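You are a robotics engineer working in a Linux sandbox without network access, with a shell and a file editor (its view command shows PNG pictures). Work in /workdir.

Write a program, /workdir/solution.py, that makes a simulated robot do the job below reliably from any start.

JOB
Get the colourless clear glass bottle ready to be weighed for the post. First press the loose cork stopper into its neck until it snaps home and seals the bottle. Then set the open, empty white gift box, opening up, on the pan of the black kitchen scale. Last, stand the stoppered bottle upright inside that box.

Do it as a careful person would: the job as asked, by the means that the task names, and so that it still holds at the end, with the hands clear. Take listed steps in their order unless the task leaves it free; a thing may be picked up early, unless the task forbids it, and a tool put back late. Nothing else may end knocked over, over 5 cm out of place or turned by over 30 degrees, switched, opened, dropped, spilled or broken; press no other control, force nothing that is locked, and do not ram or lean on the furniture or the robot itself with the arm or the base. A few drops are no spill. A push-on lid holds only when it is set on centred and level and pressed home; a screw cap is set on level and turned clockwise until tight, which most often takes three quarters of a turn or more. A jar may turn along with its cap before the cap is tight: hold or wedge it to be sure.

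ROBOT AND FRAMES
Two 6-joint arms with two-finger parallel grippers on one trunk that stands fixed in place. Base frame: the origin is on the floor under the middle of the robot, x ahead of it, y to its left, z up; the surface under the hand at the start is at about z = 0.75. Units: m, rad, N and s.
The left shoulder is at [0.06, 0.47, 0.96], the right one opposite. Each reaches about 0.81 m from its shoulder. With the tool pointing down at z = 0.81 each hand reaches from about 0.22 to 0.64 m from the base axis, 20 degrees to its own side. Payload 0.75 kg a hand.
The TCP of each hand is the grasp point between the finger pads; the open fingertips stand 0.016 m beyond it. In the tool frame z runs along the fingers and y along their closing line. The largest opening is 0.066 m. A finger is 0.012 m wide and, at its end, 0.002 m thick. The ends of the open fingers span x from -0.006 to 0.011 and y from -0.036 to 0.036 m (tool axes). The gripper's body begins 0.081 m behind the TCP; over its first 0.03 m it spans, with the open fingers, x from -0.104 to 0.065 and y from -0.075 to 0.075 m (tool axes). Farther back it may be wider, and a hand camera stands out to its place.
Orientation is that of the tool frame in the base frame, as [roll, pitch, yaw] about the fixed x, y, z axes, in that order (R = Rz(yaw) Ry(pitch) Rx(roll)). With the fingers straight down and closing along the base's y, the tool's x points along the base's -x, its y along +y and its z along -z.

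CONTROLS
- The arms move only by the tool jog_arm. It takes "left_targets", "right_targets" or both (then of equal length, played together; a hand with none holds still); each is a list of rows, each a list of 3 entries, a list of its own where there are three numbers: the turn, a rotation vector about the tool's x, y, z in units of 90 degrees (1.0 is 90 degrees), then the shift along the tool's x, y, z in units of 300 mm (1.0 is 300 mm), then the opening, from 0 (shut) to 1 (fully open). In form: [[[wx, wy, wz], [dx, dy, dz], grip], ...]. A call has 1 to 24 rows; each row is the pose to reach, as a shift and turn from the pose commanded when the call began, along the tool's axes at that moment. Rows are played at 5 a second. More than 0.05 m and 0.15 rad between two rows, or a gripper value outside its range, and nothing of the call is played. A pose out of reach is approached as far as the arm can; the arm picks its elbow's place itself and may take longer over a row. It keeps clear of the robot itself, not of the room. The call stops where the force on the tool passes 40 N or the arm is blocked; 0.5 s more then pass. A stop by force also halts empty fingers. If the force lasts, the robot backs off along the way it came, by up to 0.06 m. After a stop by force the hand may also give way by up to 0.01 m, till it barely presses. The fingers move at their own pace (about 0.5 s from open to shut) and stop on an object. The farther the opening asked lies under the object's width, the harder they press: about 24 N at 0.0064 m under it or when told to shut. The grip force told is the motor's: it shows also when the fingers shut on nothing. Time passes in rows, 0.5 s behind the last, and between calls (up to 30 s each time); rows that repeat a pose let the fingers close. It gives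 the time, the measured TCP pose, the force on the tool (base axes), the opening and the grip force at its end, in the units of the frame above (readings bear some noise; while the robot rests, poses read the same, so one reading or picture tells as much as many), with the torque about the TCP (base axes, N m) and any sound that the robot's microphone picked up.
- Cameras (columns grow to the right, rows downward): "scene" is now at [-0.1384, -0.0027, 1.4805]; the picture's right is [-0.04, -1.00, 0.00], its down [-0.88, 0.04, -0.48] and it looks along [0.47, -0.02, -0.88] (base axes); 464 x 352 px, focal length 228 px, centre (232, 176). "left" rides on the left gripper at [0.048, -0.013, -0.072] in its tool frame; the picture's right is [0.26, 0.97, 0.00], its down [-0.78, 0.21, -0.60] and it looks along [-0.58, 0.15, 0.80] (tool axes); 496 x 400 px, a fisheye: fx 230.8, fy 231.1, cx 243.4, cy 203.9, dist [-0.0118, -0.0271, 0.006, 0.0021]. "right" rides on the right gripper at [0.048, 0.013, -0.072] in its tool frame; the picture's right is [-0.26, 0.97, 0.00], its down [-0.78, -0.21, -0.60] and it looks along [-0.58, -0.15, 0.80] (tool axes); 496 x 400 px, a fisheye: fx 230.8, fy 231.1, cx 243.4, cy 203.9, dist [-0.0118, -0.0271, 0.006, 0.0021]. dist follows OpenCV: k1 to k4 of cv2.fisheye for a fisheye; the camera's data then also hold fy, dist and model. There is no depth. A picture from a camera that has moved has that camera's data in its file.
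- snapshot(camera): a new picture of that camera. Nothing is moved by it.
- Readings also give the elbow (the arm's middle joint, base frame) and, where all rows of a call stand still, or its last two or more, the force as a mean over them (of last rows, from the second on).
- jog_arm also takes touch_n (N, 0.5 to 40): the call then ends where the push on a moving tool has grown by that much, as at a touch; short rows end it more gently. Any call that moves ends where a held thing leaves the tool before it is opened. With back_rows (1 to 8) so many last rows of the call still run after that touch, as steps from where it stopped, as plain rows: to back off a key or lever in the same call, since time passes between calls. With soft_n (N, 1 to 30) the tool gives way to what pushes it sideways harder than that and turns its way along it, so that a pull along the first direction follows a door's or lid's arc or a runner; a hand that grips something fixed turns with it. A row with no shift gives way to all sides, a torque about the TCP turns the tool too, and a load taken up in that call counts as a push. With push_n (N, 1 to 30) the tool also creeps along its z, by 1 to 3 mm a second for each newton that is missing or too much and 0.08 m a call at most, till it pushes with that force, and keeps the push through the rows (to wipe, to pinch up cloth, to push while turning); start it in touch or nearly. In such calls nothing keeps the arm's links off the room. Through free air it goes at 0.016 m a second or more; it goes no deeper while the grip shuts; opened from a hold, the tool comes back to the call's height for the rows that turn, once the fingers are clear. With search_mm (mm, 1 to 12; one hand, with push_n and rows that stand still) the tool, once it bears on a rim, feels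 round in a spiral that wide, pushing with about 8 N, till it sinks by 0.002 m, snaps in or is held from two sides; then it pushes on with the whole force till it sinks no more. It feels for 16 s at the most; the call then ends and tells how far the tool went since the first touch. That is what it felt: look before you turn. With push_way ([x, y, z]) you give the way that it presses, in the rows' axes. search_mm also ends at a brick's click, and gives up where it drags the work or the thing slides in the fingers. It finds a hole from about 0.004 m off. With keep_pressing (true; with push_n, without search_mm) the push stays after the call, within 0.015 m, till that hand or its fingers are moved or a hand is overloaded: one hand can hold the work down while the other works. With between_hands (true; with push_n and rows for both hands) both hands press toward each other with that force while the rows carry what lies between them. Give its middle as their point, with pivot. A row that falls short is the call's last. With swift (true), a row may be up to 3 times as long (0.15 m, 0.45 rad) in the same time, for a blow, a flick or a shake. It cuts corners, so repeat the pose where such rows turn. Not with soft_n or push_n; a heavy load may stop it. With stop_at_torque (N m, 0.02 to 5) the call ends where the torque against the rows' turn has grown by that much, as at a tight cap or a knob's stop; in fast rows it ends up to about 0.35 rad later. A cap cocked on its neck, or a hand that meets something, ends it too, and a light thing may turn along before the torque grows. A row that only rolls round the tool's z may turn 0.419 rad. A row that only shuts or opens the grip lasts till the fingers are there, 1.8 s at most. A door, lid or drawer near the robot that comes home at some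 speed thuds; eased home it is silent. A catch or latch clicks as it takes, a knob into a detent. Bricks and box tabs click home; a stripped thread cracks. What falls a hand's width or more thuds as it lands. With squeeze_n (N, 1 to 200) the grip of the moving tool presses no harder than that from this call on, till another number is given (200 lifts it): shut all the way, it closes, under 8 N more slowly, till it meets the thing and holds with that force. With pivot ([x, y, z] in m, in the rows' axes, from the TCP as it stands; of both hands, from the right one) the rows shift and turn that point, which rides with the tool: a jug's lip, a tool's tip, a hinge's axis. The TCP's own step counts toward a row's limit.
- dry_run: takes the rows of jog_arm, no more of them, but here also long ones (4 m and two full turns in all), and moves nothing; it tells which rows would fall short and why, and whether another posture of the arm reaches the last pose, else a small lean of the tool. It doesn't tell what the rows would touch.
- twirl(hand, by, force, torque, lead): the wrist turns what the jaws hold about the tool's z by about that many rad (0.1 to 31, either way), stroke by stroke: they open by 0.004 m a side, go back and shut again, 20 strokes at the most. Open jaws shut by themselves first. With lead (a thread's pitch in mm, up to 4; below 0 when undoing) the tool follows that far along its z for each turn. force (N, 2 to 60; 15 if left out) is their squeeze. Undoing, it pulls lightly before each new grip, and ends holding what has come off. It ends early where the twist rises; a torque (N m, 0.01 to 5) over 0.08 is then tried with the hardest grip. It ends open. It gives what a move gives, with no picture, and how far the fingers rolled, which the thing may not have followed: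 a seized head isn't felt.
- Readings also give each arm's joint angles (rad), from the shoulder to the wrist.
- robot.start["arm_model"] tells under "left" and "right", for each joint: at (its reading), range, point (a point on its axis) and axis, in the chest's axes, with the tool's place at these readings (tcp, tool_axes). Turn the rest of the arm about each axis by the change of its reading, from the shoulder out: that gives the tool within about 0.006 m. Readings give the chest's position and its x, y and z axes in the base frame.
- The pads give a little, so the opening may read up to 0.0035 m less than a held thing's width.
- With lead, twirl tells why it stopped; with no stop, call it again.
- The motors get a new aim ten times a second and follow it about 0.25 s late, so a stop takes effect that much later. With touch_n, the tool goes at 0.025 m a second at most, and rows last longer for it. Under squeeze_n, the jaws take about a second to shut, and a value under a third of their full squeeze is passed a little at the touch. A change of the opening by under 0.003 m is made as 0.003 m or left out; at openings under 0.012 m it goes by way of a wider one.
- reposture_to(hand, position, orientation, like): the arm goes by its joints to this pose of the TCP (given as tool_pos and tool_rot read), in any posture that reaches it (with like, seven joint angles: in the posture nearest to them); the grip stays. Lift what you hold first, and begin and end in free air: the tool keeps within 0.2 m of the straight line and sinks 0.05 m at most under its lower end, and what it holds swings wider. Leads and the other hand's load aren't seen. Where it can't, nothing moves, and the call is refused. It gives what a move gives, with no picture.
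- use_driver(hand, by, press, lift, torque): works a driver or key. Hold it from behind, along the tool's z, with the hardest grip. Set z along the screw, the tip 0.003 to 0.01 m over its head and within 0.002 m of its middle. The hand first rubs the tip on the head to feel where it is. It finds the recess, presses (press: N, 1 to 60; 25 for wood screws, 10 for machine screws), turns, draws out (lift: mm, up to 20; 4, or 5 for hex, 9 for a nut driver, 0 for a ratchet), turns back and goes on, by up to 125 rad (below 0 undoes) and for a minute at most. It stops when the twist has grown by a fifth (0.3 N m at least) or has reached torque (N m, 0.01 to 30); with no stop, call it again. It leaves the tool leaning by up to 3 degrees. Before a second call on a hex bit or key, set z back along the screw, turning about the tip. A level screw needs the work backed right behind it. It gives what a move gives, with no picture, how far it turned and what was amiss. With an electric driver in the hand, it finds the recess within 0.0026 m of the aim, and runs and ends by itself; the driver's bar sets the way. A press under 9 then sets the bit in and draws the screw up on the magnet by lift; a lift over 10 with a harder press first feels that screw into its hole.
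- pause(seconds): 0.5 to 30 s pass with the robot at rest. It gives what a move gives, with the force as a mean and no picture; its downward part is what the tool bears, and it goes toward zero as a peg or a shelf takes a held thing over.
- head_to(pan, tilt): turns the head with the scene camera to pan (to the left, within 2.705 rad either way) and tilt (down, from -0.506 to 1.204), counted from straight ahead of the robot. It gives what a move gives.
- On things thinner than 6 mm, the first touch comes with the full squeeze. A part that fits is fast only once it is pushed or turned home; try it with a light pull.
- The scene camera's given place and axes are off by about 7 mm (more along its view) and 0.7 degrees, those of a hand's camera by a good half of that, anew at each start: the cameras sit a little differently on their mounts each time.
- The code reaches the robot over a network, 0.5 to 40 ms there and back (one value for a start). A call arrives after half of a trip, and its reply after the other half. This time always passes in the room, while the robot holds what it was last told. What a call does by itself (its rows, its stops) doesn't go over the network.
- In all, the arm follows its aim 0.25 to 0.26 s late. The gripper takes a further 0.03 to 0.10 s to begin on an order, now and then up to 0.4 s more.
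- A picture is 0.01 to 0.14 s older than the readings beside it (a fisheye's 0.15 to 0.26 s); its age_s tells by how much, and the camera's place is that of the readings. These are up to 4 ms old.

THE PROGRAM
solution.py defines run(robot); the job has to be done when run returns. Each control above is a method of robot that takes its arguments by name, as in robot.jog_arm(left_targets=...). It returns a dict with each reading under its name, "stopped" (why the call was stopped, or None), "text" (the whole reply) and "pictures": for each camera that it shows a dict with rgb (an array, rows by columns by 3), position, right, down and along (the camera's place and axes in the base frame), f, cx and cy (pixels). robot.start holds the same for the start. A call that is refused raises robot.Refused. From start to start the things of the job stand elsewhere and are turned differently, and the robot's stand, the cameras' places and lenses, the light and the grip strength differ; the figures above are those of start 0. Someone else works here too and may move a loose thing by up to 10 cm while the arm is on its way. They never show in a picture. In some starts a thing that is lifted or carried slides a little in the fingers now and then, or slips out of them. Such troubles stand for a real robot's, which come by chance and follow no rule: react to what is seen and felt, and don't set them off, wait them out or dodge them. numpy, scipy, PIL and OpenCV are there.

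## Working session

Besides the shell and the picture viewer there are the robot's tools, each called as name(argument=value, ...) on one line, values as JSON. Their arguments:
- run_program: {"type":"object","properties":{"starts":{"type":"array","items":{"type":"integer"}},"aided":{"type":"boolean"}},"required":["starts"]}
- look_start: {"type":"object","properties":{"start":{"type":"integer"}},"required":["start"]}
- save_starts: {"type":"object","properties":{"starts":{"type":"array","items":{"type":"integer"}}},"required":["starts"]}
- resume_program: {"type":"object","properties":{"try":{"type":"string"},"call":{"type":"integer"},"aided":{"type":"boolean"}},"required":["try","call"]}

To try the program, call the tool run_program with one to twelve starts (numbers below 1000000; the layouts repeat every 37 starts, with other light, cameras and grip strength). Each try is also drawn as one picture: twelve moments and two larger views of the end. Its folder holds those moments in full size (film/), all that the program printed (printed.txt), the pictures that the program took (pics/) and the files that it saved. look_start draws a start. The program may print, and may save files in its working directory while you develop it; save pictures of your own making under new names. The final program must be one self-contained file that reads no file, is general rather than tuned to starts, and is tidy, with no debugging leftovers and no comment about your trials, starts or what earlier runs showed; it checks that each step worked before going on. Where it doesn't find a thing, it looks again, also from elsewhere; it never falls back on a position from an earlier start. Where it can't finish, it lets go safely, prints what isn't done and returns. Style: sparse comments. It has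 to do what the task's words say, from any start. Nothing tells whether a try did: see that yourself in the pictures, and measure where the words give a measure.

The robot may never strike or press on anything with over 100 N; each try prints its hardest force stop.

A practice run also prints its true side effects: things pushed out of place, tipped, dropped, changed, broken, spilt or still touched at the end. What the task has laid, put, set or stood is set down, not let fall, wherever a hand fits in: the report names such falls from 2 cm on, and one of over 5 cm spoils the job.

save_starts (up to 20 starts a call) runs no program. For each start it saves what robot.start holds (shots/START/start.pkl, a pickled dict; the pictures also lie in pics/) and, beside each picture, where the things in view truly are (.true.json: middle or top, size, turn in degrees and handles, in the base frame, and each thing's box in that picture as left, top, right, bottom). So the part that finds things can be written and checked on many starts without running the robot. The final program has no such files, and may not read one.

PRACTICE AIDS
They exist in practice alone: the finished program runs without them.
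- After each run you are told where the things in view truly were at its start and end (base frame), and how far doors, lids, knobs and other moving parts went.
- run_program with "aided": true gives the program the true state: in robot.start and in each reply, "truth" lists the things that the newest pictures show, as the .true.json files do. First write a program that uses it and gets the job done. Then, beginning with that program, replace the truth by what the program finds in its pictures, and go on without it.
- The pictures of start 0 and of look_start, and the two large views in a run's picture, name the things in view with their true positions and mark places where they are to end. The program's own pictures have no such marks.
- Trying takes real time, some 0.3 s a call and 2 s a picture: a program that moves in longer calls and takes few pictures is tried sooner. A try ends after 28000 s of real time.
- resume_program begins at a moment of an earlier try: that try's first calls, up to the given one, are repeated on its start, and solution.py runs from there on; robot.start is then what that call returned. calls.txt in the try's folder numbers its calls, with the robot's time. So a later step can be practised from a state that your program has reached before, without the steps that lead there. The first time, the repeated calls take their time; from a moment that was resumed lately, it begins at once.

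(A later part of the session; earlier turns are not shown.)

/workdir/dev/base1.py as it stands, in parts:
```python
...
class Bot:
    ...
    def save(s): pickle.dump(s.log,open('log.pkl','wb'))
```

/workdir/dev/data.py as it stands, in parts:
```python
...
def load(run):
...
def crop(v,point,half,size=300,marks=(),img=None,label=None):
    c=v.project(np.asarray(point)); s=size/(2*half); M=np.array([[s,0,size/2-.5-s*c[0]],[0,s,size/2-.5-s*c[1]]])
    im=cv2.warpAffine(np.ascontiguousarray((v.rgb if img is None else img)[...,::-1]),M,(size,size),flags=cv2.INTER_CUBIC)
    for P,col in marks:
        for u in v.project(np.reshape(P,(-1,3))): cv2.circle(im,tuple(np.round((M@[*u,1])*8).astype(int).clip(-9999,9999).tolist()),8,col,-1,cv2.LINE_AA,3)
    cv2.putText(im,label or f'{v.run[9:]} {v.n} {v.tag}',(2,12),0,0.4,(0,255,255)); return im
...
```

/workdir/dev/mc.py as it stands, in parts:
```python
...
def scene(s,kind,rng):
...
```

run_program(starts=[124,125,126,127,128,129,130,131,132,133,134,135])

```text
start 124: the program ran to its end; ended at 277 s after 246 calls; force stops 0; side effects: none; picture: runs/033_start124/film.png
truly, at the start (base frame, m): clear gift bottle middle [0.311, 0.052, 0.888], turned 81.0 degrees; gift box middle [0.441, 0.106, 0.776], turned -120.0 degrees; kitchen scale pan top [0.368, -0.13, 0.768], turned -90.0 degrees; gift box top [0.441, 0.106, 0.754], turned -120.0 degrees; clear gift bottle stopper middle [0.32, 0.17, 0.764], turned -90.0 degrees
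truly, at the end (base frame, m): clear gift bottle middle [0.369, -0.144, 0.91], turned 88.0 degrees; gift box middle [0.369, -0.128, 0.794], turned -91.0 degrees; kitchen scale pan top [0.368, -0.13, 0.768], turned -90.0 degrees; clear gift bottle stopper middle [0.369, -0.144, 1.047], turned -110.0 degrees; silver rhinestone strip middle [0.552, -0.37, 0.751], its own corners [[0.446, -0.333, 0.751], [0.442, -0.348, 0.751], [0.661, -0.399, 0.751], [0.665, -0.384, 0.751]], 100% lying open; kitchen scale tare button middle [0.264, -0.185, 0.769], slid to -0.0 (shut 0.0, open 0.002); sponge middle [0.6, 0.35, 0.766]; dial middle [0.61, 0.205, 0.798], turned to 0.0 degrees (shut 0.0, open 355.0); kitchen scale middle [0.35, -0.13, 0.759], turned -90.0 degrees
truly, parts that move: dial turns from 0 (shut) to 355 (open) degrees: 0 at the start, 0 to 0 on the way, 0 at the end; kitchen scale tare button slides from 0 (shut) to 2 (open) mm: -0 at the start, -0 to -0 on the way, -0 at the end
Done: the corked bottle stands in the box on the scale.

start 125: the program ran to its end; ended at 296 s after 259 calls; force stops 0; side effects: none; picture: runs/033_start125/film.png
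truly, at the start (base frame, m): clear gift bottle middle [0.271, 0.096, 0.888], turned 168.0 degrees; gift box middle [0.476, 0.092, 0.776], turned 93.0 degrees; kitchen scale pan top [0.368, -0.08, 0.768], turned -90.0 degrees; gift box top [0.476, 0.092, 0.754], turned 93.0 degrees; clear gift bottle stopper middle [0.32, 0.22, 0.764], turned -90.0 degrees
truly, at the end (base frame, m): clear gift bottle middle [0.367, -0.08, 0.91], turned 177.0 degrees; gift box middle [0.366, -0.084, 0.794], turned 90.0 degrees; kitchen scale pan top [0.368, -0.08, 0.768], turned -90.0 degrees; gift box top [0.366, -0.084, 0.772], turned 90.0 degrees; clear gift bottle stopper middle [0.367, -0.08, 1.047], turned 33.0 degrees; silver rhinestone strip middle [0.552, -0.32, 0.751], its own corners [[0.446, -0.283, 0.751], [0.442, -0.298, 0.751], [0.661, -0.349, 0.751], [0.665, -0.334, 0.751]], 100% lying open; dial middle [0.61, 0.255, 0.798], turned to 0.0 degrees (shut 0.0, open 355.0); sponge middle [0.6, 0.4, 0.766]; kitchen timer middle [0.61, 0.255, 0.767], turned -80.0 degrees; kitchen scale tare button middle [0.264, -0.135, 0.769], slid to -0.0 (shut 0.0, open 0.002)
truly, parts that move: dial turns from 0 (shut) to 355 (open) degrees: 0 at the start, 0 to 0 on the way, 0 at the end; kitchen scale tare button slides from 0 (shut) to 2 (open) mm: -0 at the start, -0 to -0 on the way, -0 at the end
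Done: the corked bottle stands in the box on the scale.

start 126: the program ran to its end; ended at 379 s after 311 calls; force stops 0; side effects: none; picture: runs/033_start126/film.png
truly, at the start (base frame, m): clear gift bottle middle [0.235, 0.073, 0.888], turned -165.0 degrees; gift box middle [0.464, 0.123, 0.776], turned 45.0 degrees; kitchen scale pan top [0.368, -0.08, 0.768], turned -90.0 degrees; gift box top [0.464, 0.123, 0.754], turned 45.0 degrees; clear gift bottle stopper middle [0.32, 0.22, 0.764], turned -90.0 degrees
truly, at the end (base frame, m): clear gift bottle middle [0.374, -0.078, 0.91], turned 179.0 degrees; gift box middle [0.371, -0.084, 0.794], turned 90.0 degrees; kitchen scale pan top [0.368, -0.08, 0.768], turned -90.0 degrees; gift box top [0.371, -0.084, 0.772], turned 90.0 degrees; clear gift bottle stopper middle [0.374, -0.078, 1.047], turned -73.0 degrees; dial middle [0.61, 0.255, 0.798], turned to 0.0 degrees (shut 0.0, open 355.0); silver rhinestone strip middle [0.552, -0.32, 0.751], its own corners [[0.446, -0.283, 0.751], [0.442, -0.298, 0.751], [0.661, -0.349, 0.751], [0.665, -0.334, 0.751]], 100% lying open; sponge middle [0.6, 0.4, 0.766]; kitchen timer middle [0.61, 0.255, 0.767], turned -80.0 degrees; kitchen scale tare button middle [0.264, -0.135, 0.769], slid to -0.0 (shut 0.0, open 0.002)
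truly, parts that move: dial turns from 0 (shut) to 355 (open) degrees: 0 at the start, 0 to 0 on the way, 0 at the end; kitchen scale tare button slides from 0 (shut) to 2 (open) mm: -0 at the start, -0 to -0 on the way, -0 at the end
Looking again: the box is not where it was.
Done: the corked bottle stands in the box on the scale.

start 127: the program ran to its end; ended at 541 s after 458 calls; force stops 0; side effects: none; picture: runs/033_start127/film.png
truly, at the start (base frame, m): clear gift bottle middle [0.265, 0.031, 0.888], turned 117.0 degrees; gift box middle [0.529, 0.004, 0.776], turned 136.0 degrees; kitchen scale pan top [0.418, -0.18, 0.768], turned -90.0 degrees; gift box top [0.529, 0.004, 0.754], turned 136.0 degrees; kitchen scale tare button middle [0.314, -0.235, 0.769], slid to -0.0 (shut 0.0, open 0.002); kitchen scale middle [0.4, -0.18, 0.759], turned -90.0 degrees; clear gift bottle stopper middle [0.37, 0.12, 0.764], turned -90.0 degrees
truly, at the end (base frame, m): clear gift bottle middle [0.418, -0.182, 0.91], turned 88.0 degrees; gift box middle [0.417, -0.181, 0.794], turned 180.0 degrees; kitchen scale pan top [0.418, -0.18, 0.768], turned -90.0 degrees; gift box top [0.417, -0.181, 0.772], turned 180.0 degrees; clear gift bottle stopper middle [0.417, -0.182, 1.047], turned -109.0 degrees; kitchen scale tare button middle [0.314, -0.235, 0.769], slid to -0.0 (shut 0.0, open 0.002); kitchen scale middle [0.4, -0.18, 0.759], turned -90.0 degrees; silver rhinestone strip middle [0.602, -0.42, 0.751], its own corners [[0.496, -0.384, 0.751], [0.492, -0.398, 0.751], [0.711, -0.449, 0.751], [0.715, -0.434, 0.751]], 100% lying open
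truly, parts that move: kitchen scale tare button slides from 0 (shut) to 2 (open) mm: -0 at the start, -0 to -0 on the way, -0 at the end; dial turns from 0 (shut) to 355 (open) degrees: 0 at the start, 0 to 0 on the way, 0 at the end
Looking again: the box slipped.
Looking again: the right hand did not get to its place.
Done: the corked bottle stands in the box on the scale.

start 128: the program ran to its end; ended at 325 s after 290 calls; force stops 0; side effects: none; picture: runs/033_start128/film.png
truly, at the start (base frame, m): clear gift bottle middle [0.29, 0.0, 0.888], turned 7.0 degrees; gift box middle [0.537, 0.05, 0.776], turned -11.0 degrees; kitchen scale pan top [0.418, -0.13, 0.768], turned -90.0 degrees; gift box top [0.537, 0.05, 0.754], turned -11.0 degrees; kitchen scale tare button middle [0.314, -0.185, 0.769], slid to -0.0 (shut 0.0, open 0.002); clear gift bottle stopper middle [0.37, 0.17, 0.764], turned -90.0 degrees; kitchen scale middle [0.4, -0.13, 0.759], turned -90.0 degrees
truly, at the end (base frame, m): clear gift bottle middle [0.417, -0.133, 0.91], turned 1.0 degrees; gift box middle [0.418, -0.134, 0.794], turned 0.0 degrees; kitchen scale pan top [0.418, -0.13, 0.768], turned -90.0 degrees; gift box top [0.418, -0.134, 0.772], turned 0.0 degrees; clear gift bottle stopper middle [0.416, -0.133, 1.047], turned -72.0 degrees; kitchen scale tare button middle [0.314, -0.185, 0.769], slid to -0.0 (shut 0.0, open 0.002); silver rhinestone strip middle [0.602, -0.37, 0.751], its own corners [[0.496, -0.334, 0.751], [0.492, -0.348, 0.751], [0.711, -0.399, 0.751], [0.715, -0.384, 0.751]], 100% lying open; kitchen scale middle [0.4, -0.13, 0.759], turned -90.0 degrees; sponge middle [0.65, 0.35, 0.766]
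truly, parts that move: kitchen scale tare button slides from 0 (shut) to 2 (open) mm: -0 at the start, -0 to -0 on the way, -0 at the end; dial turns from 0 (shut) to 355 (open) degrees: 0 at the start, 0 to 0 on the way, 0 at the end
Done: the corked bottle stands in the box on the scale.

start 129: the program ran to its end; ended at 658 s after 516 calls; force stops 0; side effects: none; picture: runs/033_start129/film.png
truly, at the start (base frame, m): clear gift bottle middle [0.325, -0.037, 0.888], turned 87.0 degrees; gift box middle [0.474, 0.081, 0.776], turned 106.0 degrees; kitchen scale pan top [0.368, -0.18, 0.768], turned -90.0 degrees; gift box top [0.474, 0.081, 0.754], turned 106.0 degrees; clear gift bottle stopper middle [0.32, 0.12, 0.764], turned -90.0 degrees; kitchen scale tare button middle [0.264, -0.235, 0.769], slid to -0.0 (shut 0.0, open 0.002); kitchen scale middle [0.35, -0.18, 0.759], turned -90.0 degrees
truly, at the end (base frame, m): clear gift bottle middle [0.372, -0.171, 0.91], turned 91.0 degrees; gift box middle [0.371, -0.176, 0.794], turned 90.0 degrees; kitchen scale pan top [0.368, -0.18, 0.768], turned -90.0 degrees; gift box top [0.371, -0.176, 0.772], turned 90.0 degrees; clear gift bottle stopper middle [0.372, -0.171, 1.047], turned -125.0 degrees; kitchen scale tare button middle [0.264, -0.235, 0.769], slid to -0.0 (shut 0.0, open 0.002); silver rhinestone strip middle [0.552, -0.42, 0.751], its own corners [[0.446, -0.383, 0.751], [0.442, -0.398, 0.751], [0.661, -0.449, 0.751], [0.665, -0.434, 0.751]], 100% lying open; kitchen scale middle [0.35, -0.18, 0.759], turned -90.0 degrees; sponge middle [0.6, 0.3, 0.766]; dial middle [0.61, 0.155, 0.798], turned to 0.0 degrees (shut 0.0, open 355.0)
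truly, parts that move: kitchen scale tare button slides from 0 (shut) to 2 (open) mm: -0 at the start, -0 to -0 on the way, -0 at the end; dial turns from 0 (shut) to 355 (open) degrees: 0 at the start, 0 to 0 on the way, 0 at the end
Looking again: the cork does not sit well in the fingers.
Looking again: stopped in row 1 (left hand): the held thing left the tool.
Done: the corked bottle stands in the box on the scale.

start 130: the program ran to its end; ended at 345 s after 293 calls; force stops 0; side effects: none; picture: runs/033_start130/film.png
truly, at the start (base frame, m): clear gift bottle middle [0.346, 0.084, 0.888], turned 38.0 degrees; gift box middle [0.53, 0.161, 0.776], turned -113.0 degrees; kitchen scale pan top [0.418, -0.08, 0.768], turned -90.0 degrees; gift box top [0.53, 0.161, 0.754], turned -113.0 degrees; kitchen scale tare button middle [0.314, -0.135, 0.769], slid to -0.0 (shut 0.0, open 0.002); clear gift bottle stopper middle [0.37, 0.22, 0.764], turned -90.0 degrees; kitchen scale middle [0.4, -0.08, 0.759], turned -90.0 degrees
truly, at the end (base frame, m): clear gift bottle middle [0.414, -0.07, 0.91], turned 0.0 degrees; gift box middle [0.418, -0.079, 0.794], turned 180.0 degrees; kitchen scale pan top [0.418, -0.08, 0.768], turned -90.0 degrees; gift box top [0.418, -0.079, 0.772], turned 180.0 degrees; clear gift bottle stopper middle [0.414, -0.07, 1.047], turned -144.0 degrees; silver rhinestone strip middle [0.602, -0.32, 0.751], its own corners [[0.496, -0.284, 0.751], [0.492, -0.298, 0.751], [0.711, -0.349, 0.751], [0.715, -0.334, 0.751]], 100% lying open; kitchen scale tare button middle [0.314, -0.135, 0.769], slid to -0.0 (shut 0.0, open 0.002); dial middle [0.66, 0.255, 0.798], turned to 0.0 degrees (shut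 0.0, open 355.0); sponge middle [0.65, 0.4, 0.766]
truly, parts that move: kitchen scale tare button slides from 0 (shut) to 2 (open) mm: -0 at the start, -0 to -0 on the way, -0 at the end; dial turns from 0 (shut) to 355 (open) degrees: 0 at the start, 0 to 0 on the way, 0 at the end
Done: the corked bottle stands in the box on the scale.

start 131: the program ran to its end; ended at 451 s after 371 calls; force stops 0; side effects: none; picture: runs/033_start131/film.png
truly, at the start (base frame, m): clear gift bottle middle [0.244, 0.057, 0.888], turned -148.0 degrees; gift box middle [0.514, 0.074, 0.776], turned 3.0 degrees; kitchen scale pan top [0.368, -0.13, 0.768], turned -90.0 degrees; gift box top [0.514, 0.074, 0.754], turned 3.0 degrees; clear gift bottle stopper middle [0.32, 0.17, 0.764], turned -90.0 degrees; kitchen scale middle [0.35, -0.13, 0.759], turned -90.0 degrees; kitchen scale tare button middle [0.264, -0.185, 0.769], slid to -0.0 (shut 0.0, open 0.002)
truly, at the end (base frame, m): clear gift bottle middle [0.369, -0.131, 0.91], turned -172.0 degrees; gift box middle [0.369, -0.133, 0.794], turned 1.0 degrees; kitchen scale pan top [0.368, -0.13, 0.768], turned -90.0 degrees; gift box top [0.369, -0.133, 0.772], turned 1.0 degrees; clear gift bottle stopper middle [0.369, -0.131, 1.047], turned -118.0 degrees; silver rhinestone strip middle [0.552, -0.37, 0.751], its own corners [[0.446, -0.333, 0.751], [0.442, -0.348, 0.751], [0.661, -0.399, 0.751], [0.665, -0.384, 0.751]], 100% lying open; sponge middle [0.6, 0.35, 0.766]; kitchen scale tare button middle [0.264, -0.185, 0.769], slid to -0.0 (shut 0.0, open 0.002); dial middle [0.61, 0.205, 0.798], turned to 0.0 degrees (shut 0.0, open 355.0); kitchen scale middle [0.35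, -0.13, 0.759], turned -90.0 degrees
truly, parts that move: kitchen scale tare button slides from 0 (shut) to 2 (open) mm: -0 at the start, -0 to -0 on the way, -0 at the end; dial turns from 0 (shut) to 355 (open) degrees: 0 at the start, 0 to 0 on the way, 0 at the end
Looking again: the cork does not sit well in the fingers.
Done: the corked bottle stands in the box on the scale.

start 132: the program ran to its end; ended at 279 s after 240 calls; force stops 0; side effects: none; picture: runs/033_start132/film.png
truly, at the start (base frame, m): clear gift bottle middle [0.294, 0.028, 0.888], turned -28.0 degrees; gift box middle [0.439, 0.044, 0.776], turned 4.0 degrees; kitchen scale pan top [0.368, -0.13, 0.768], turned -90.0 degrees; gift box top [0.439, 0.044, 0.754], turned 4.0 degrees; clear gift bottle stopper middle [0.32, 0.17, 0.764], turned -90.0 degrees; kitchen scale tare button middle [0.264, -0.185, 0.769], slid to -0.0 (shut 0.0, open 0.002); kitchen scale middle [0.35, -0.13, 0.759], turned -90.0 degrees
truly, at the end (base frame, m): clear gift bottle middle [0.379, -0.121, 0.91], turned -14.0 degrees; gift box middle [0.37, -0.124, 0.794], turned -1.0 degrees; kitchen scale pan top [0.368, -0.13, 0.768], turned -90.0 degrees; gift box top [0.37, -0.124, 0.772], turned -1.0 degrees; clear gift bottle stopper middle [0.379, -0.121, 1.047], turned -86.0 degrees; silver rhinestone strip middle [0.552, -0.37, 0.751], its own corners [[0.446, -0.333, 0.751], [0.442, -0.348, 0.751], [0.661, -0.399, 0.751], [0.665, -0.384, 0.751]], 100% lying open; kitchen scale tare button middle [0.264, -0.185, 0.769], slid to -0.0 (shut 0.0, open 0.002); sponge middle [0.6, 0.35, 0.766]; dial middle [0.61, 0.205, 0.798], turned to 0.0 degrees (shut 0.0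, open 355.0); kitchen scale middle [0.35, -0.13, 0.759], turned -90.0 degrees
truly, parts that move: kitchen scale tare button slides from 0 (shut) to 2 (open) mm: -0 at the start, -0 to -0 on the way, -0 at the end; dial turns from 0 (shut) to 355 (open) degrees: 0 at the start, 0 to 0 on the way, 0 at the end
Done: the corked bottle stands in the box on the scale.

start 133: the program ran to its end; ended at 276 s after 238 calls; force stops 0; side effects: none; picture: runs/033_start133/film.png
truly, at the start (base frame, m): clear gift bottle middle [0.246, 0.181, 0.888], turned -86.0 degrees; gift box middle [0.468, 0.126, 0.776], turned -65.0 degrees; kitchen scale pan top [0.368, -0.08, 0.768], turned -90.0 degrees; gift box top [0.468, 0.126, 0.754], turned -65.0 degrees; clear gift bottle stopper middle [0.32, 0.22, 0.764], turned -90.0 degrees
truly, at the end (base frame, m): clear gift bottle middle [0.373, -0.074, 0.91], turned -94.0 degrees; gift box middle [0.376, -0.078, 0.794], turned -90.0 degrees; kitchen scale pan top [0.368, -0.08, 0.768], turned -90.0 degrees; gift box top [0.376, -0.078, 0.772], turned -90.0 degrees; clear gift bottle stopper middle [0.373, -0.074, 1.047], turned -22.0 degrees; dial middle [0.61, 0.255, 0.798], turned to 0.0 degrees (shut 0.0, open 355.0); silver rhinestone strip middle [0.552, -0.32, 0.751], its own corners [[0.446, -0.283, 0.751], [0.442, -0.298, 0.751], [0.661, -0.349, 0.751], [0.665, -0.334, 0.751]], 100% lying open; sponge middle [0.6, 0.4, 0.766]; kitchen timer middle [0.61, 0.255, 0.767], turned -80.0 degrees; kitchen scale tare button middle [0.264, -0.135, 0.769], slid to -0.0 (shut 0.0, open 0.002)
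truly, parts that move: dial turns from 0 (shut) to 355 (open) degrees: 0 at the start, 0 to 0 on the way, 0 at the end; kitchen scale tare button slides from 0 (shut) to 2 (open) mm: -0 at the start, -0 to -0 on the way, -0 at the end
Done: the corked bottle stands in the box on the scale.

start 134: the program ran to its end; ended at 282 s after 243 calls; force stops 0; side effects: none; picture: runs/033_start134/film.png
truly, at the start (base frame, m): clear gift bottle middle [0.269, 0.146, 0.888], turned 71.0 degrees; gift box middle [0.5, 0.168, 0.776], turned -180.0 degrees; kitchen scale pan top [0.418, -0.08, 0.768], turned -90.0 degrees; gift box top [0.5, 0.168, 0.754], turned -180.0 degrees; clear gift bottle stopper middle [0.37, 0.22, 0.764], turned -90.0 degrees
truly, at the end (base frame, m): clear gift bottle middle [0.42, -0.087, 0.91], turned 82.0 degrees; gift box middle [0.419, -0.086, 0.794], turned -179.0 degrees; kitchen scale pan top [0.418, -0.08, 0.768], turned -90.0 degrees; gift box top [0.419, -0.086, 0.772], turned -179.0 degrees; clear gift bottle stopper middle [0.42, -0.087, 1.047], turned -61.0 degrees; silver rhinestone strip middle [0.602, -0.32, 0.751], its own corners [[0.496, -0.283, 0.751], [0.492, -0.298, 0.751], [0.711, -0.349, 0.751], [0.715, -0.334, 0.751]], 100% lying open; kitchen scale tare button middle [0.314, -0.135, 0.769], slid to -0.0 (shut 0.0, open 0.002); dial middle [0.66, 0.255, 0.798], turned to 0.0 degrees (shut 0.0, open 355.0); sponge middle [0.65, 0.4, 0.766]
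truly, parts that move: dial turns from 0 (shut) to 355 (open) degrees: 0 at the start, 0 to 0 on the way, 0 at the end; kitchen scale tare button slides from 0 (shut) to 2 (open) mm: -0 at the start, -0 to -0 on the way, -0 at the end
Done: the corked bottle stands in the box on the scale.

start 135: the program ran to its end; ended at 431 s after 397 calls; force stops 1, the hardest at 40 N; side effects: none; picture: runs/033_start135/film.png
truly, at the start (base frame, m): clear gift bottle middle [0.348, 0.072, 0.888], turned 91.0 degrees; gift box middle [0.501, 0.108, 0.776], turned -108.0 degrees; kitchen scale pan top [0.368, -0.08, 0.768], turned -90.0 degrees; gift box top [0.501, 0.108, 0.754], turned -108.0 degrees; clear gift bottle stopper middle [0.32, 0.22, 0.764], turned -90.0 degrees
truly, at the end (base frame, m): clear gift bottle middle [0.371, -0.076, 0.91], turned 86.0 degrees; gift box middle [0.367, -0.078, 0.794], turned -91.0 degrees; kitchen scale pan top [0.368, -0.08, 0.768], turned -90.0 degrees; gift box top [0.367, -0.078, 0.772], turned -91.0 degrees; clear gift bottle stopper middle [0.371, -0.076, 1.047], turned -47.0 degrees; dial middle [0.61, 0.255, 0.798], turned to 0.0 degrees (shut 0.0, open 355.0); silver rhinestone strip middle [0.552, -0.32, 0.751], its own corners [[0.446, -0.283, 0.751], [0.442, -0.298, 0.751], [0.661, -0.349, 0.751], [0.665, -0.334, 0.751]], 100% lying open; sponge middle [0.6, 0.4, 0.766]; kitchen timer middle [0.61, 0.255, 0.767], turned -80.0 degrees; kitchen scale tare button middle [0.264, -0.135, 0.769], slid to -0.0 (shut 0.0, open 0.002)
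truly, parts that move: dial turns from 0 (shut) to 355 (open) degrees: 0 at the start, 0 to 0 on the way, 0 at the end; kitchen scale tare button slides from 0 (shut) to 2 (open) mm: -0 at the start, -0 to -0 on the way, -0 at the end
Looking again: stopped in row 7 (right hand): the held thing left the tool.
Done: the corked bottle stands in the box on the scale.
```

```bash
cd /workdir && cmp solution.py keep/solution_033.py && cmp solution.py runs/033_start135/solution.py && echo same && python3 - <<'E'
from PIL import Image, ImageDraw
import glob,os
W=Image.new('RGB',(4*330,3*330))
for i,s in enumerate(range(124,136)):
    f=sorted(glob.glob(f'runs/033_start{s}/pics/*scene.png'))[-1]
    im=Image.open(f).convert('RGB').crop((185,90,345,250)).resize((330,330),Image.LANCZOS)
    ImageDraw.Draw(im).text((5,5),str(s),fill=(255,255,0))
    W.paste(im,((i%4)*330,(i//4)*330))
W.save('/tmp/ends033.png')
for s in (127,129,135):
    fs=sorted(glob.glob(f'runs/033_start{s}/pics/*scene.png'))[1:]
    n=len(fs); c=7
    W=Image.new('RGB',(c*220,((n+c-1)//c)*220))
    for i,f in enumerate(fs):
        im=Image.open(f).convert('RGB').crop((150,90,310,250)).resize((220,220),Image.LANCZOS)
        ImageDraw.Draw(im).text((5,5),os.path.basename(f)[:3],fill=(255,255,0))
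        W.paste(im,((i%c)*220,(i//c)*220))
    W.save(f'/tmp/sc{s}.png')
E
for s in 127 129 135; do echo $s; grep reposture runs/033_start$s/calls.txt; done
```

```text
same
127
129
221 323.4 s reposture_to
135
133 171.7 s reposture_to
280 296.5 s reposture_to
```

View /tmp/ends033.png

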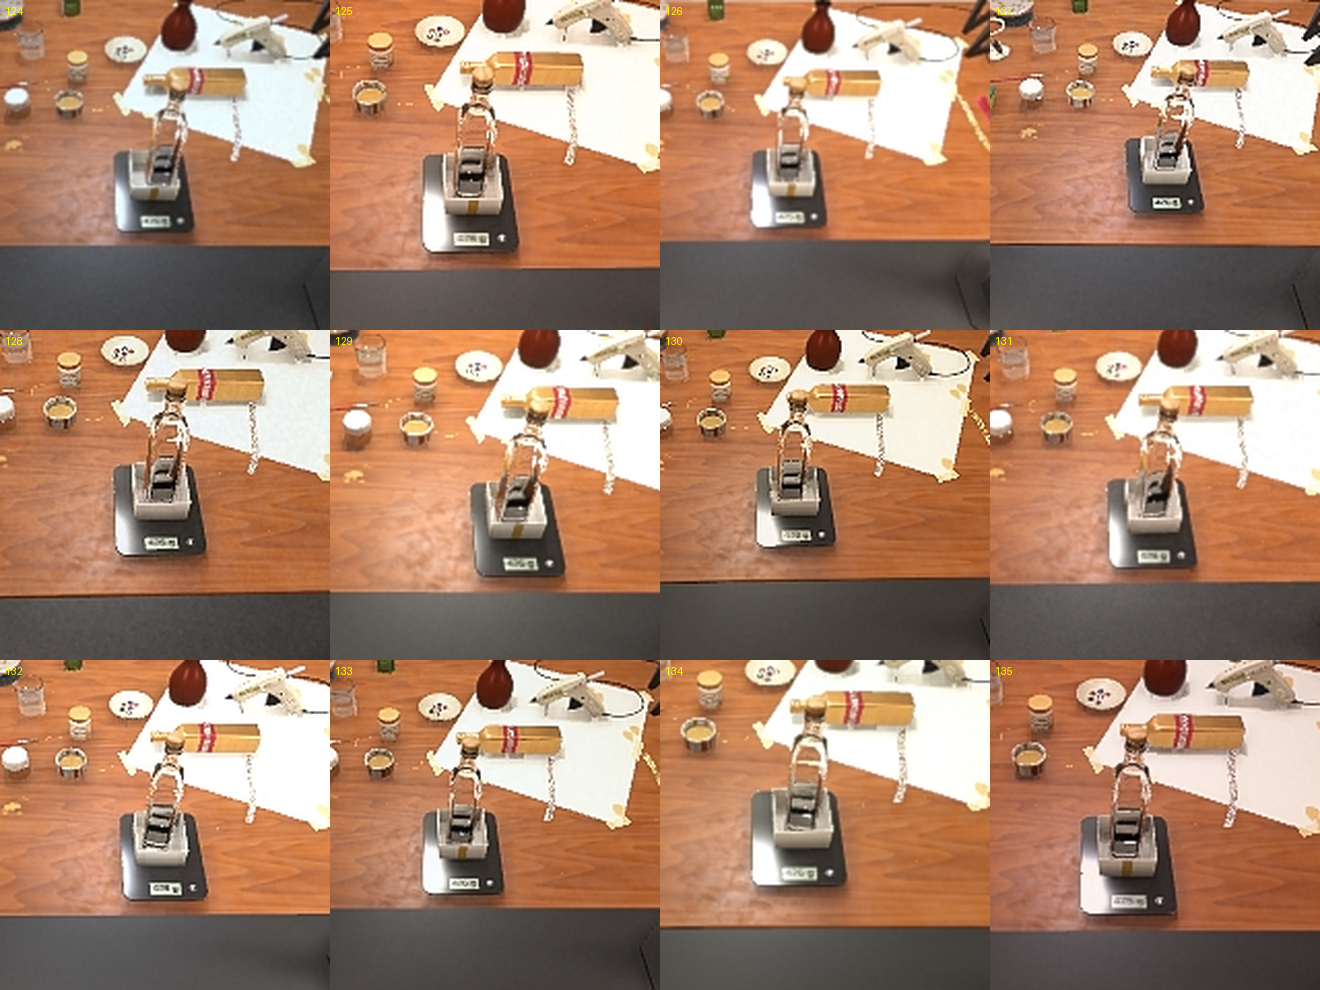

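View /tmp/sc127.png

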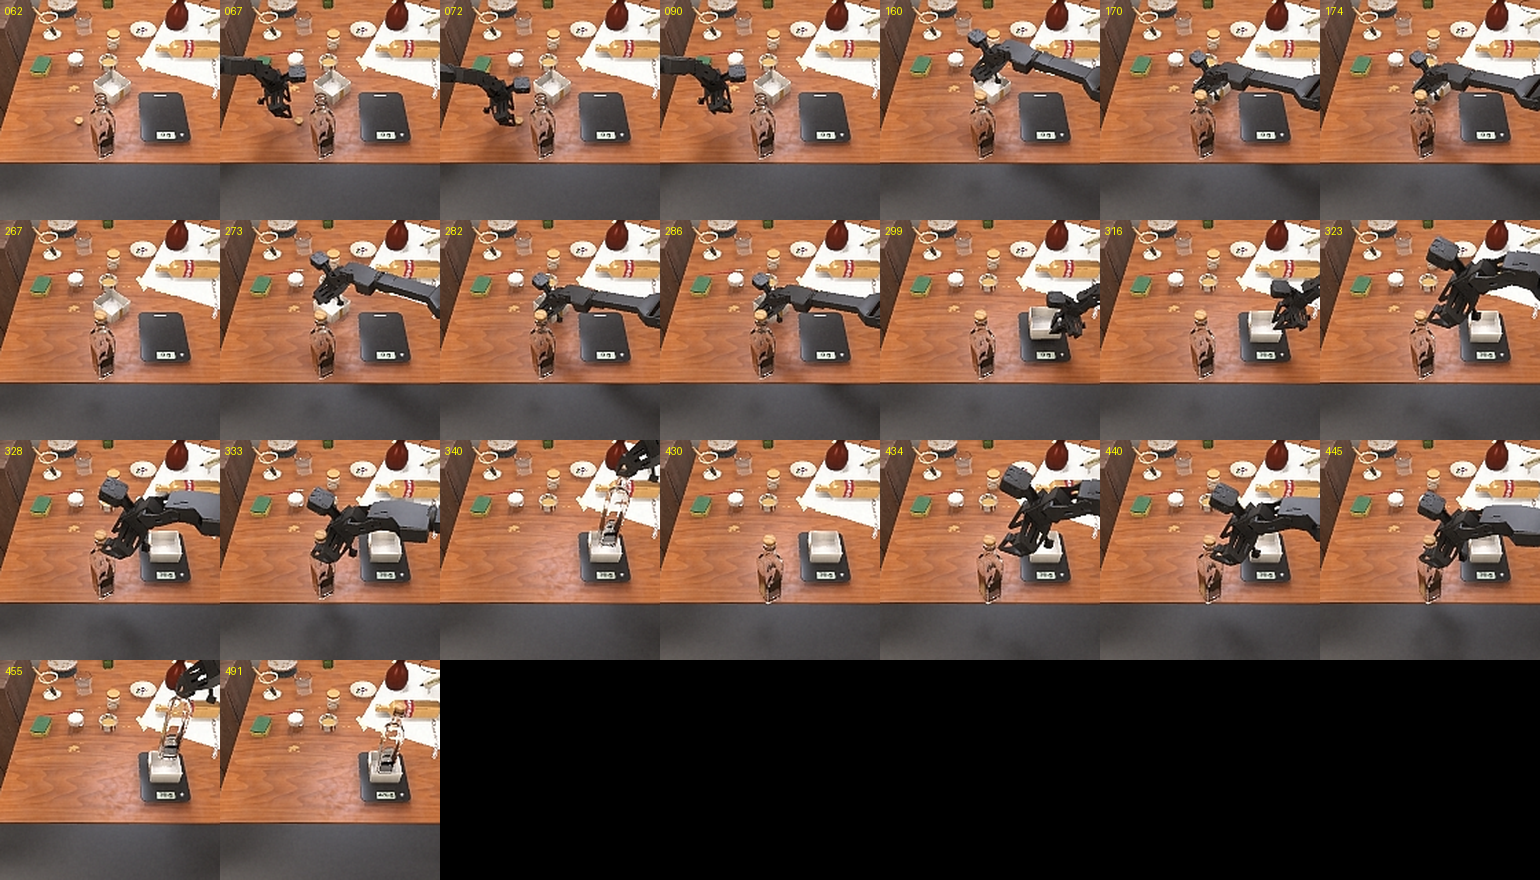

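View /tmp/sc129.png

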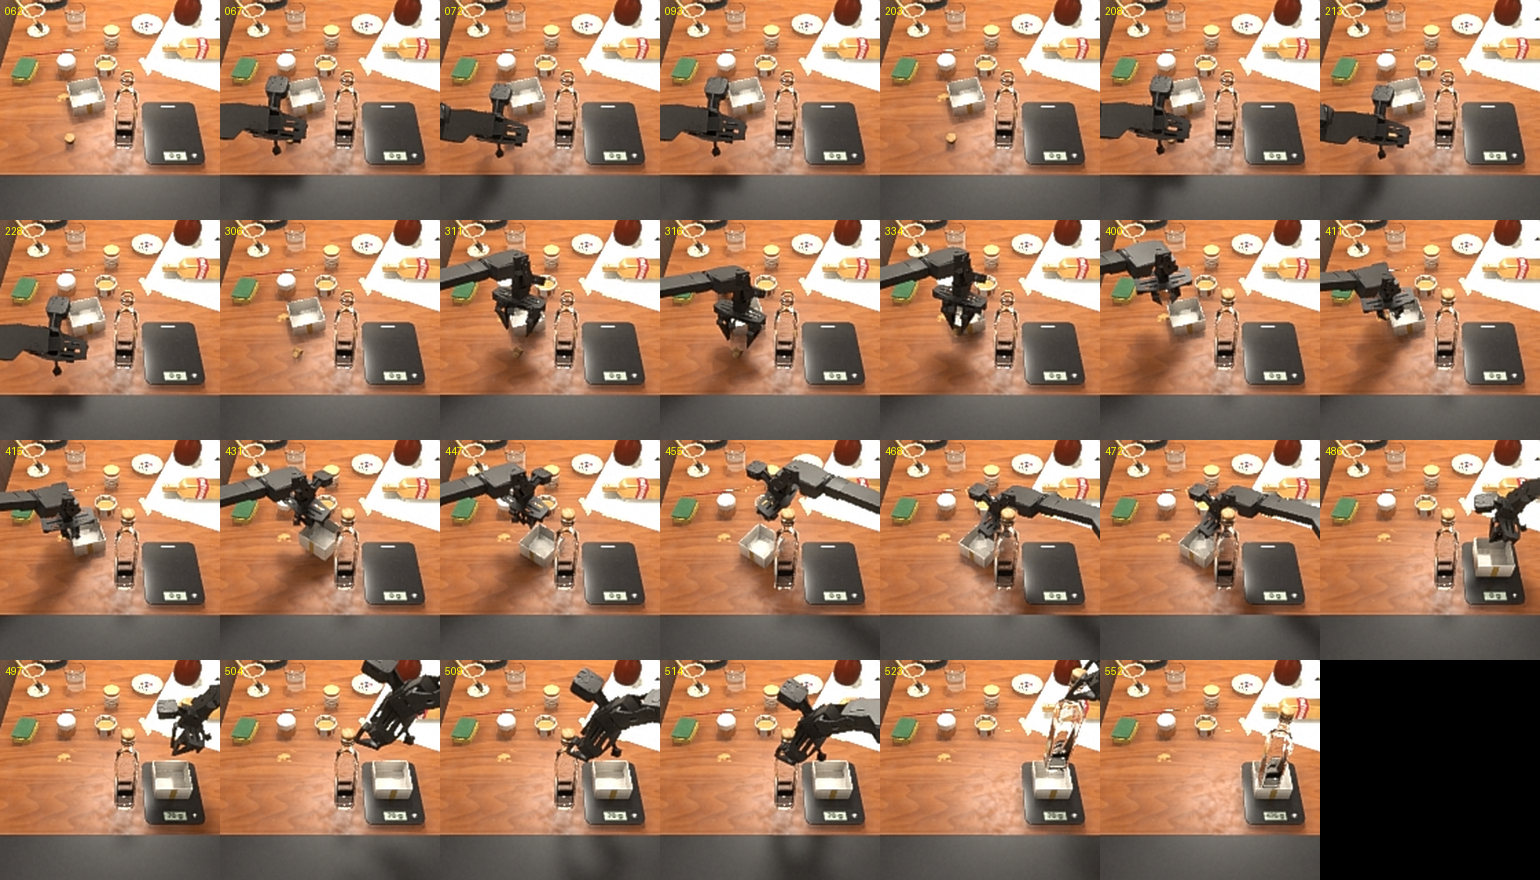

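View /tmp/sc135.png

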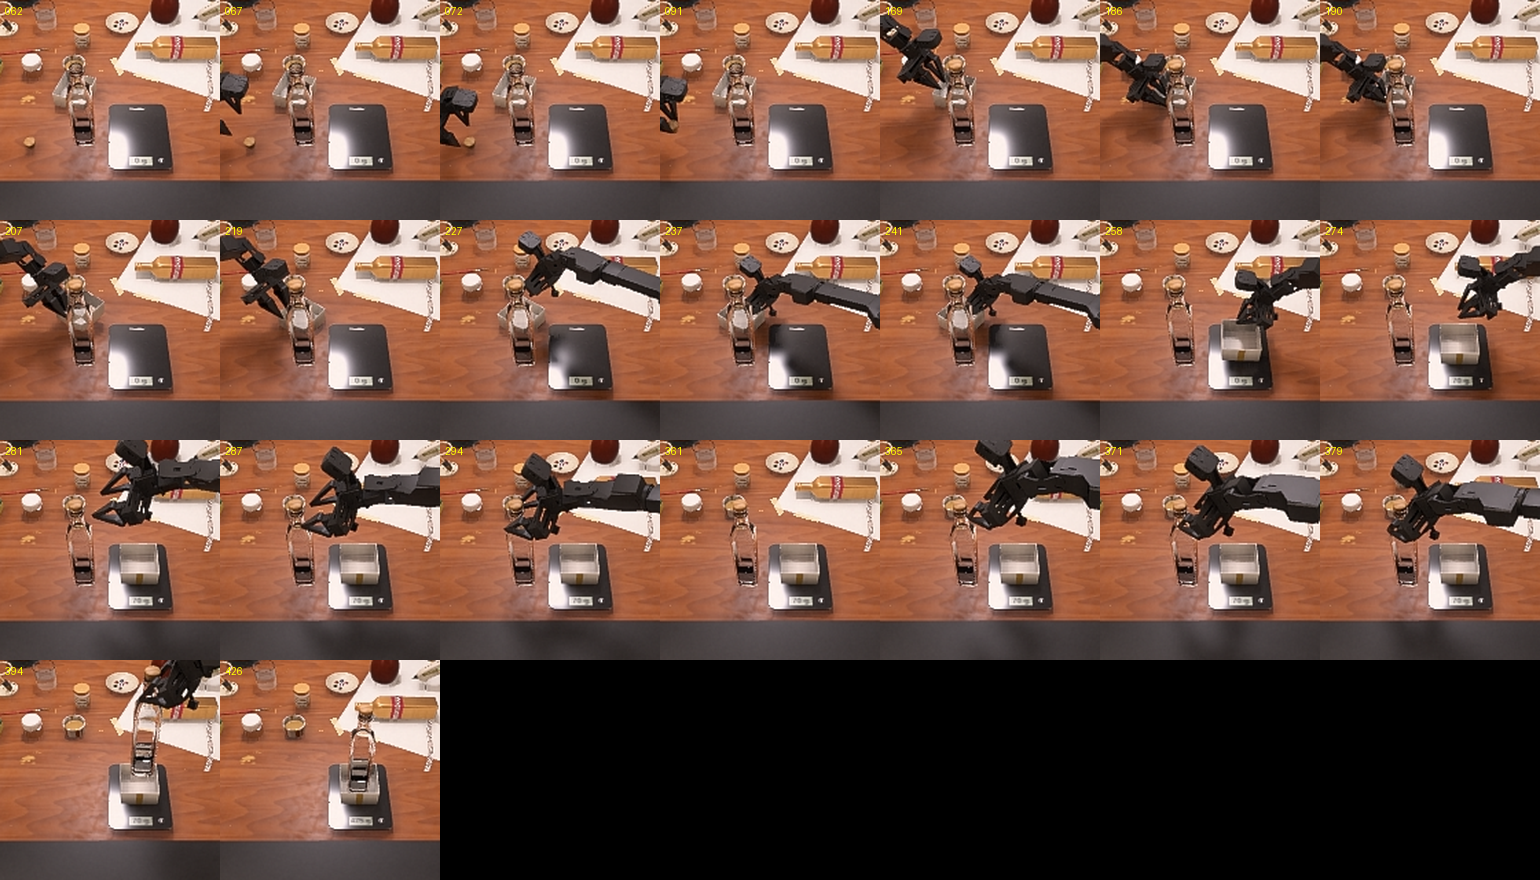

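```bash
cd /workdir && f(){ sed -n $2p runs/033_start$1/calls.txt | awk '{printf "%s:%s:%s ", $1,$2,substr($4,1,3)} END {print ""}'; }; f 129 196,232; ls runs/033_start129/pics | grep -E '^2[1-5].*png' | tr '\n' ' '; echo; echo; f 135 100,155; ls runs/033_start135/pics | grep -E '^1[0-6].*png' | tr '\n' ' '; echo; python3 -c "import solution; print('imports ok')"; grep -n -E "print\(|open\(|pickle|truth" solution.py; python3 - <<'E'
from PIL import Image, ImageDraw
import glob,os,json
fs=[f for f in sorted(glob.glob('runs/033_start129/pics/*left.png')) if 215<int(os.path.basename(f)[:3])<256][:4]
fs+=[f for f in sorted(glob.glob('runs/033_start135/pics/*left.png')) if 110<int(os.path.basename(f)[:3])<170][:4]
W=Image.new('RGB',(4*372,2*300))
for i,f in enumerate(fs):
    im=Image.open(f).convert('RGB').resize((372,300))
    ImageDraw.Draw(im).text((5,5),f[14:17]+' '+os.path.basename(f)[:3]+str(json.load(open(f[:-4]+'.json'))['position']),fill=(255,255,0))
    W.paste(im,((i%4)*372,(i//4)*300))
W.save('/tmp/x.png')
E
```

```text
196:287.9:jog 197:288.7:jog 198:290.6:jog 199:291.7:pau 200:291.7:sna 201:291.9:sna 202:298.3:jog 203:299.4:pau 204:299.4:sna 205:302.8:jog 206:303.9:pau 207:303.9:sna 208:306.5:jog 209:307.5:pau 210:307.6:sna 211:309.4:jog 212:310.5:pau 213:310.5:sna 214:312.6:jog 215:313.4:jog 216:314.1:jog 217:319.6:jog 218:320.4:jog 219:321.8:jog 220:322.6:jog 221:323.4:rep 222:324.2:jog 223:325.9:jog 224:329.3:jog 225:331.5:jog 226:334.8:jog 227:337.2:jog 228:338.3:pau 229:338.3:sna 230:340.2:jog 231:341.2:pau 232:341.3:sna 
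212_left.png 213_scene.png 214_right.png 217_left.png 222_left.png 228_scene.png 229_right.png 232_left.png 235_left.png 239_left.png 242_left.png 259_left.png 

100:142.5:pau 101:142.5:sna 102:143.9:jog 103:145.2:jog 104:145.9:jog 105:146.6:jog 106:147.4:jog 107:148.8:jog 108:149.8:jog 109:150.8:jog 110:151.8:pau 111:151.8:sna 112:154.1:jog 113:155.1:pau 114:155.1:sna 115:156.7:jog 116:157.7:jog 117:159.0:jog 118:160.3:jog 119:161.6:jog 120:162.3:jog 121:163.0:jog 122:163.7:jog 123:164.4:jog 124:165.1:jog 125:165.8:jog 126:166.6:jog 127:167.3:jog 128:168.0:jog 129:168.7:jog 130:169.4:jog 131:170.1:jog 132:170.9:jog 133:171.7:rep 134:172.4:jog 135:173.1:jog 136:173.9:jog 137:174.6:jog 138:175.3:jog 139:176.0:jog 140:176.9:jog 141:178.4:jog 142:180.8:jog 143:182.3:jog 144:184.9:jog 145:185.9:pau 146:185.9:sna 147:186.1:sna 148:186.2:sna 149:187.6:jog 150:188.4:jog 151:189.3:jog 152:190.0:jog 153:190.7:jog 154:191.7:pau 155:191.7:sna 
102_left.png 106_left.png 118_left.png 129_left.png 132_left.png 168_left.png 169_scene.png 
imports ok
1403:                print(f"Looking again: {trouble}.")
1424:        print("Not done: " + "; ".join(job.undone()) + ".")
1426:        print("Done: the corked bottle stands in the box on the scale.")
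```

View /tmp/x.png

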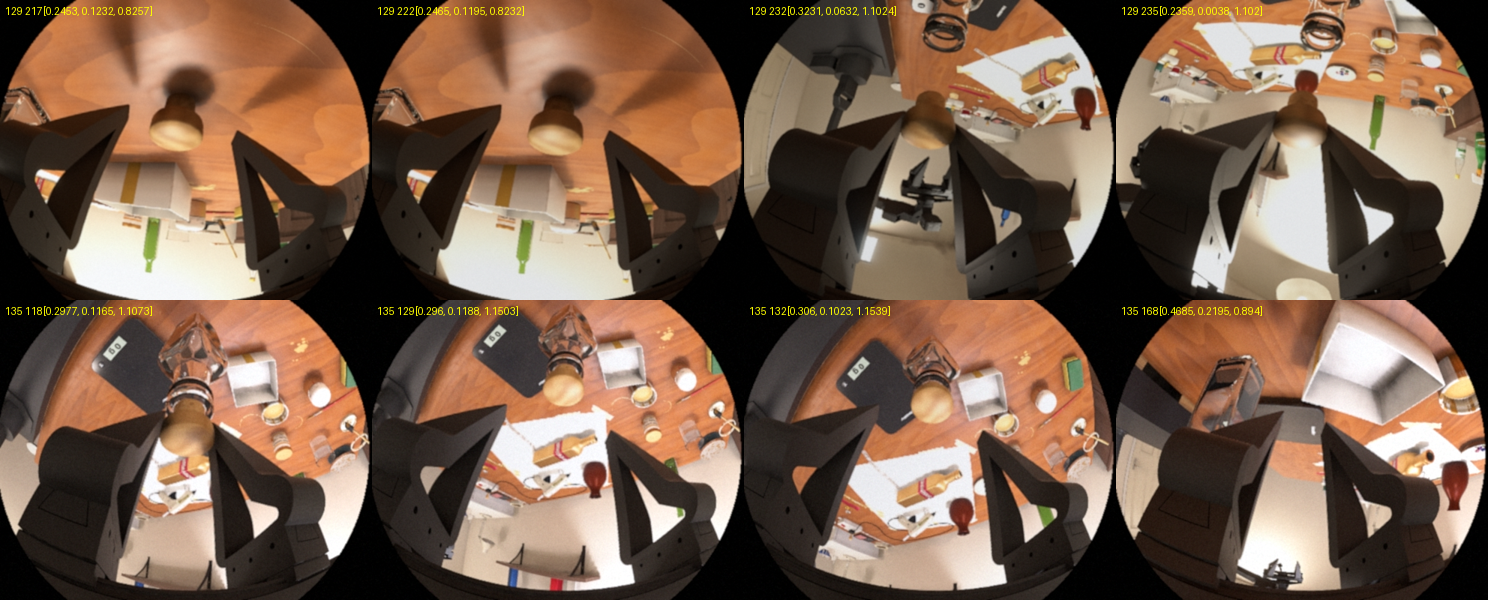

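```bash
cd /workdir && cmp solution.py runs/033_start135/solution.py && cmp solution.py keep/solution_033.py && echo "identical to the tested file" && wc -l solution.py
```

```text
identical to the tested file
1426 solution.py
```

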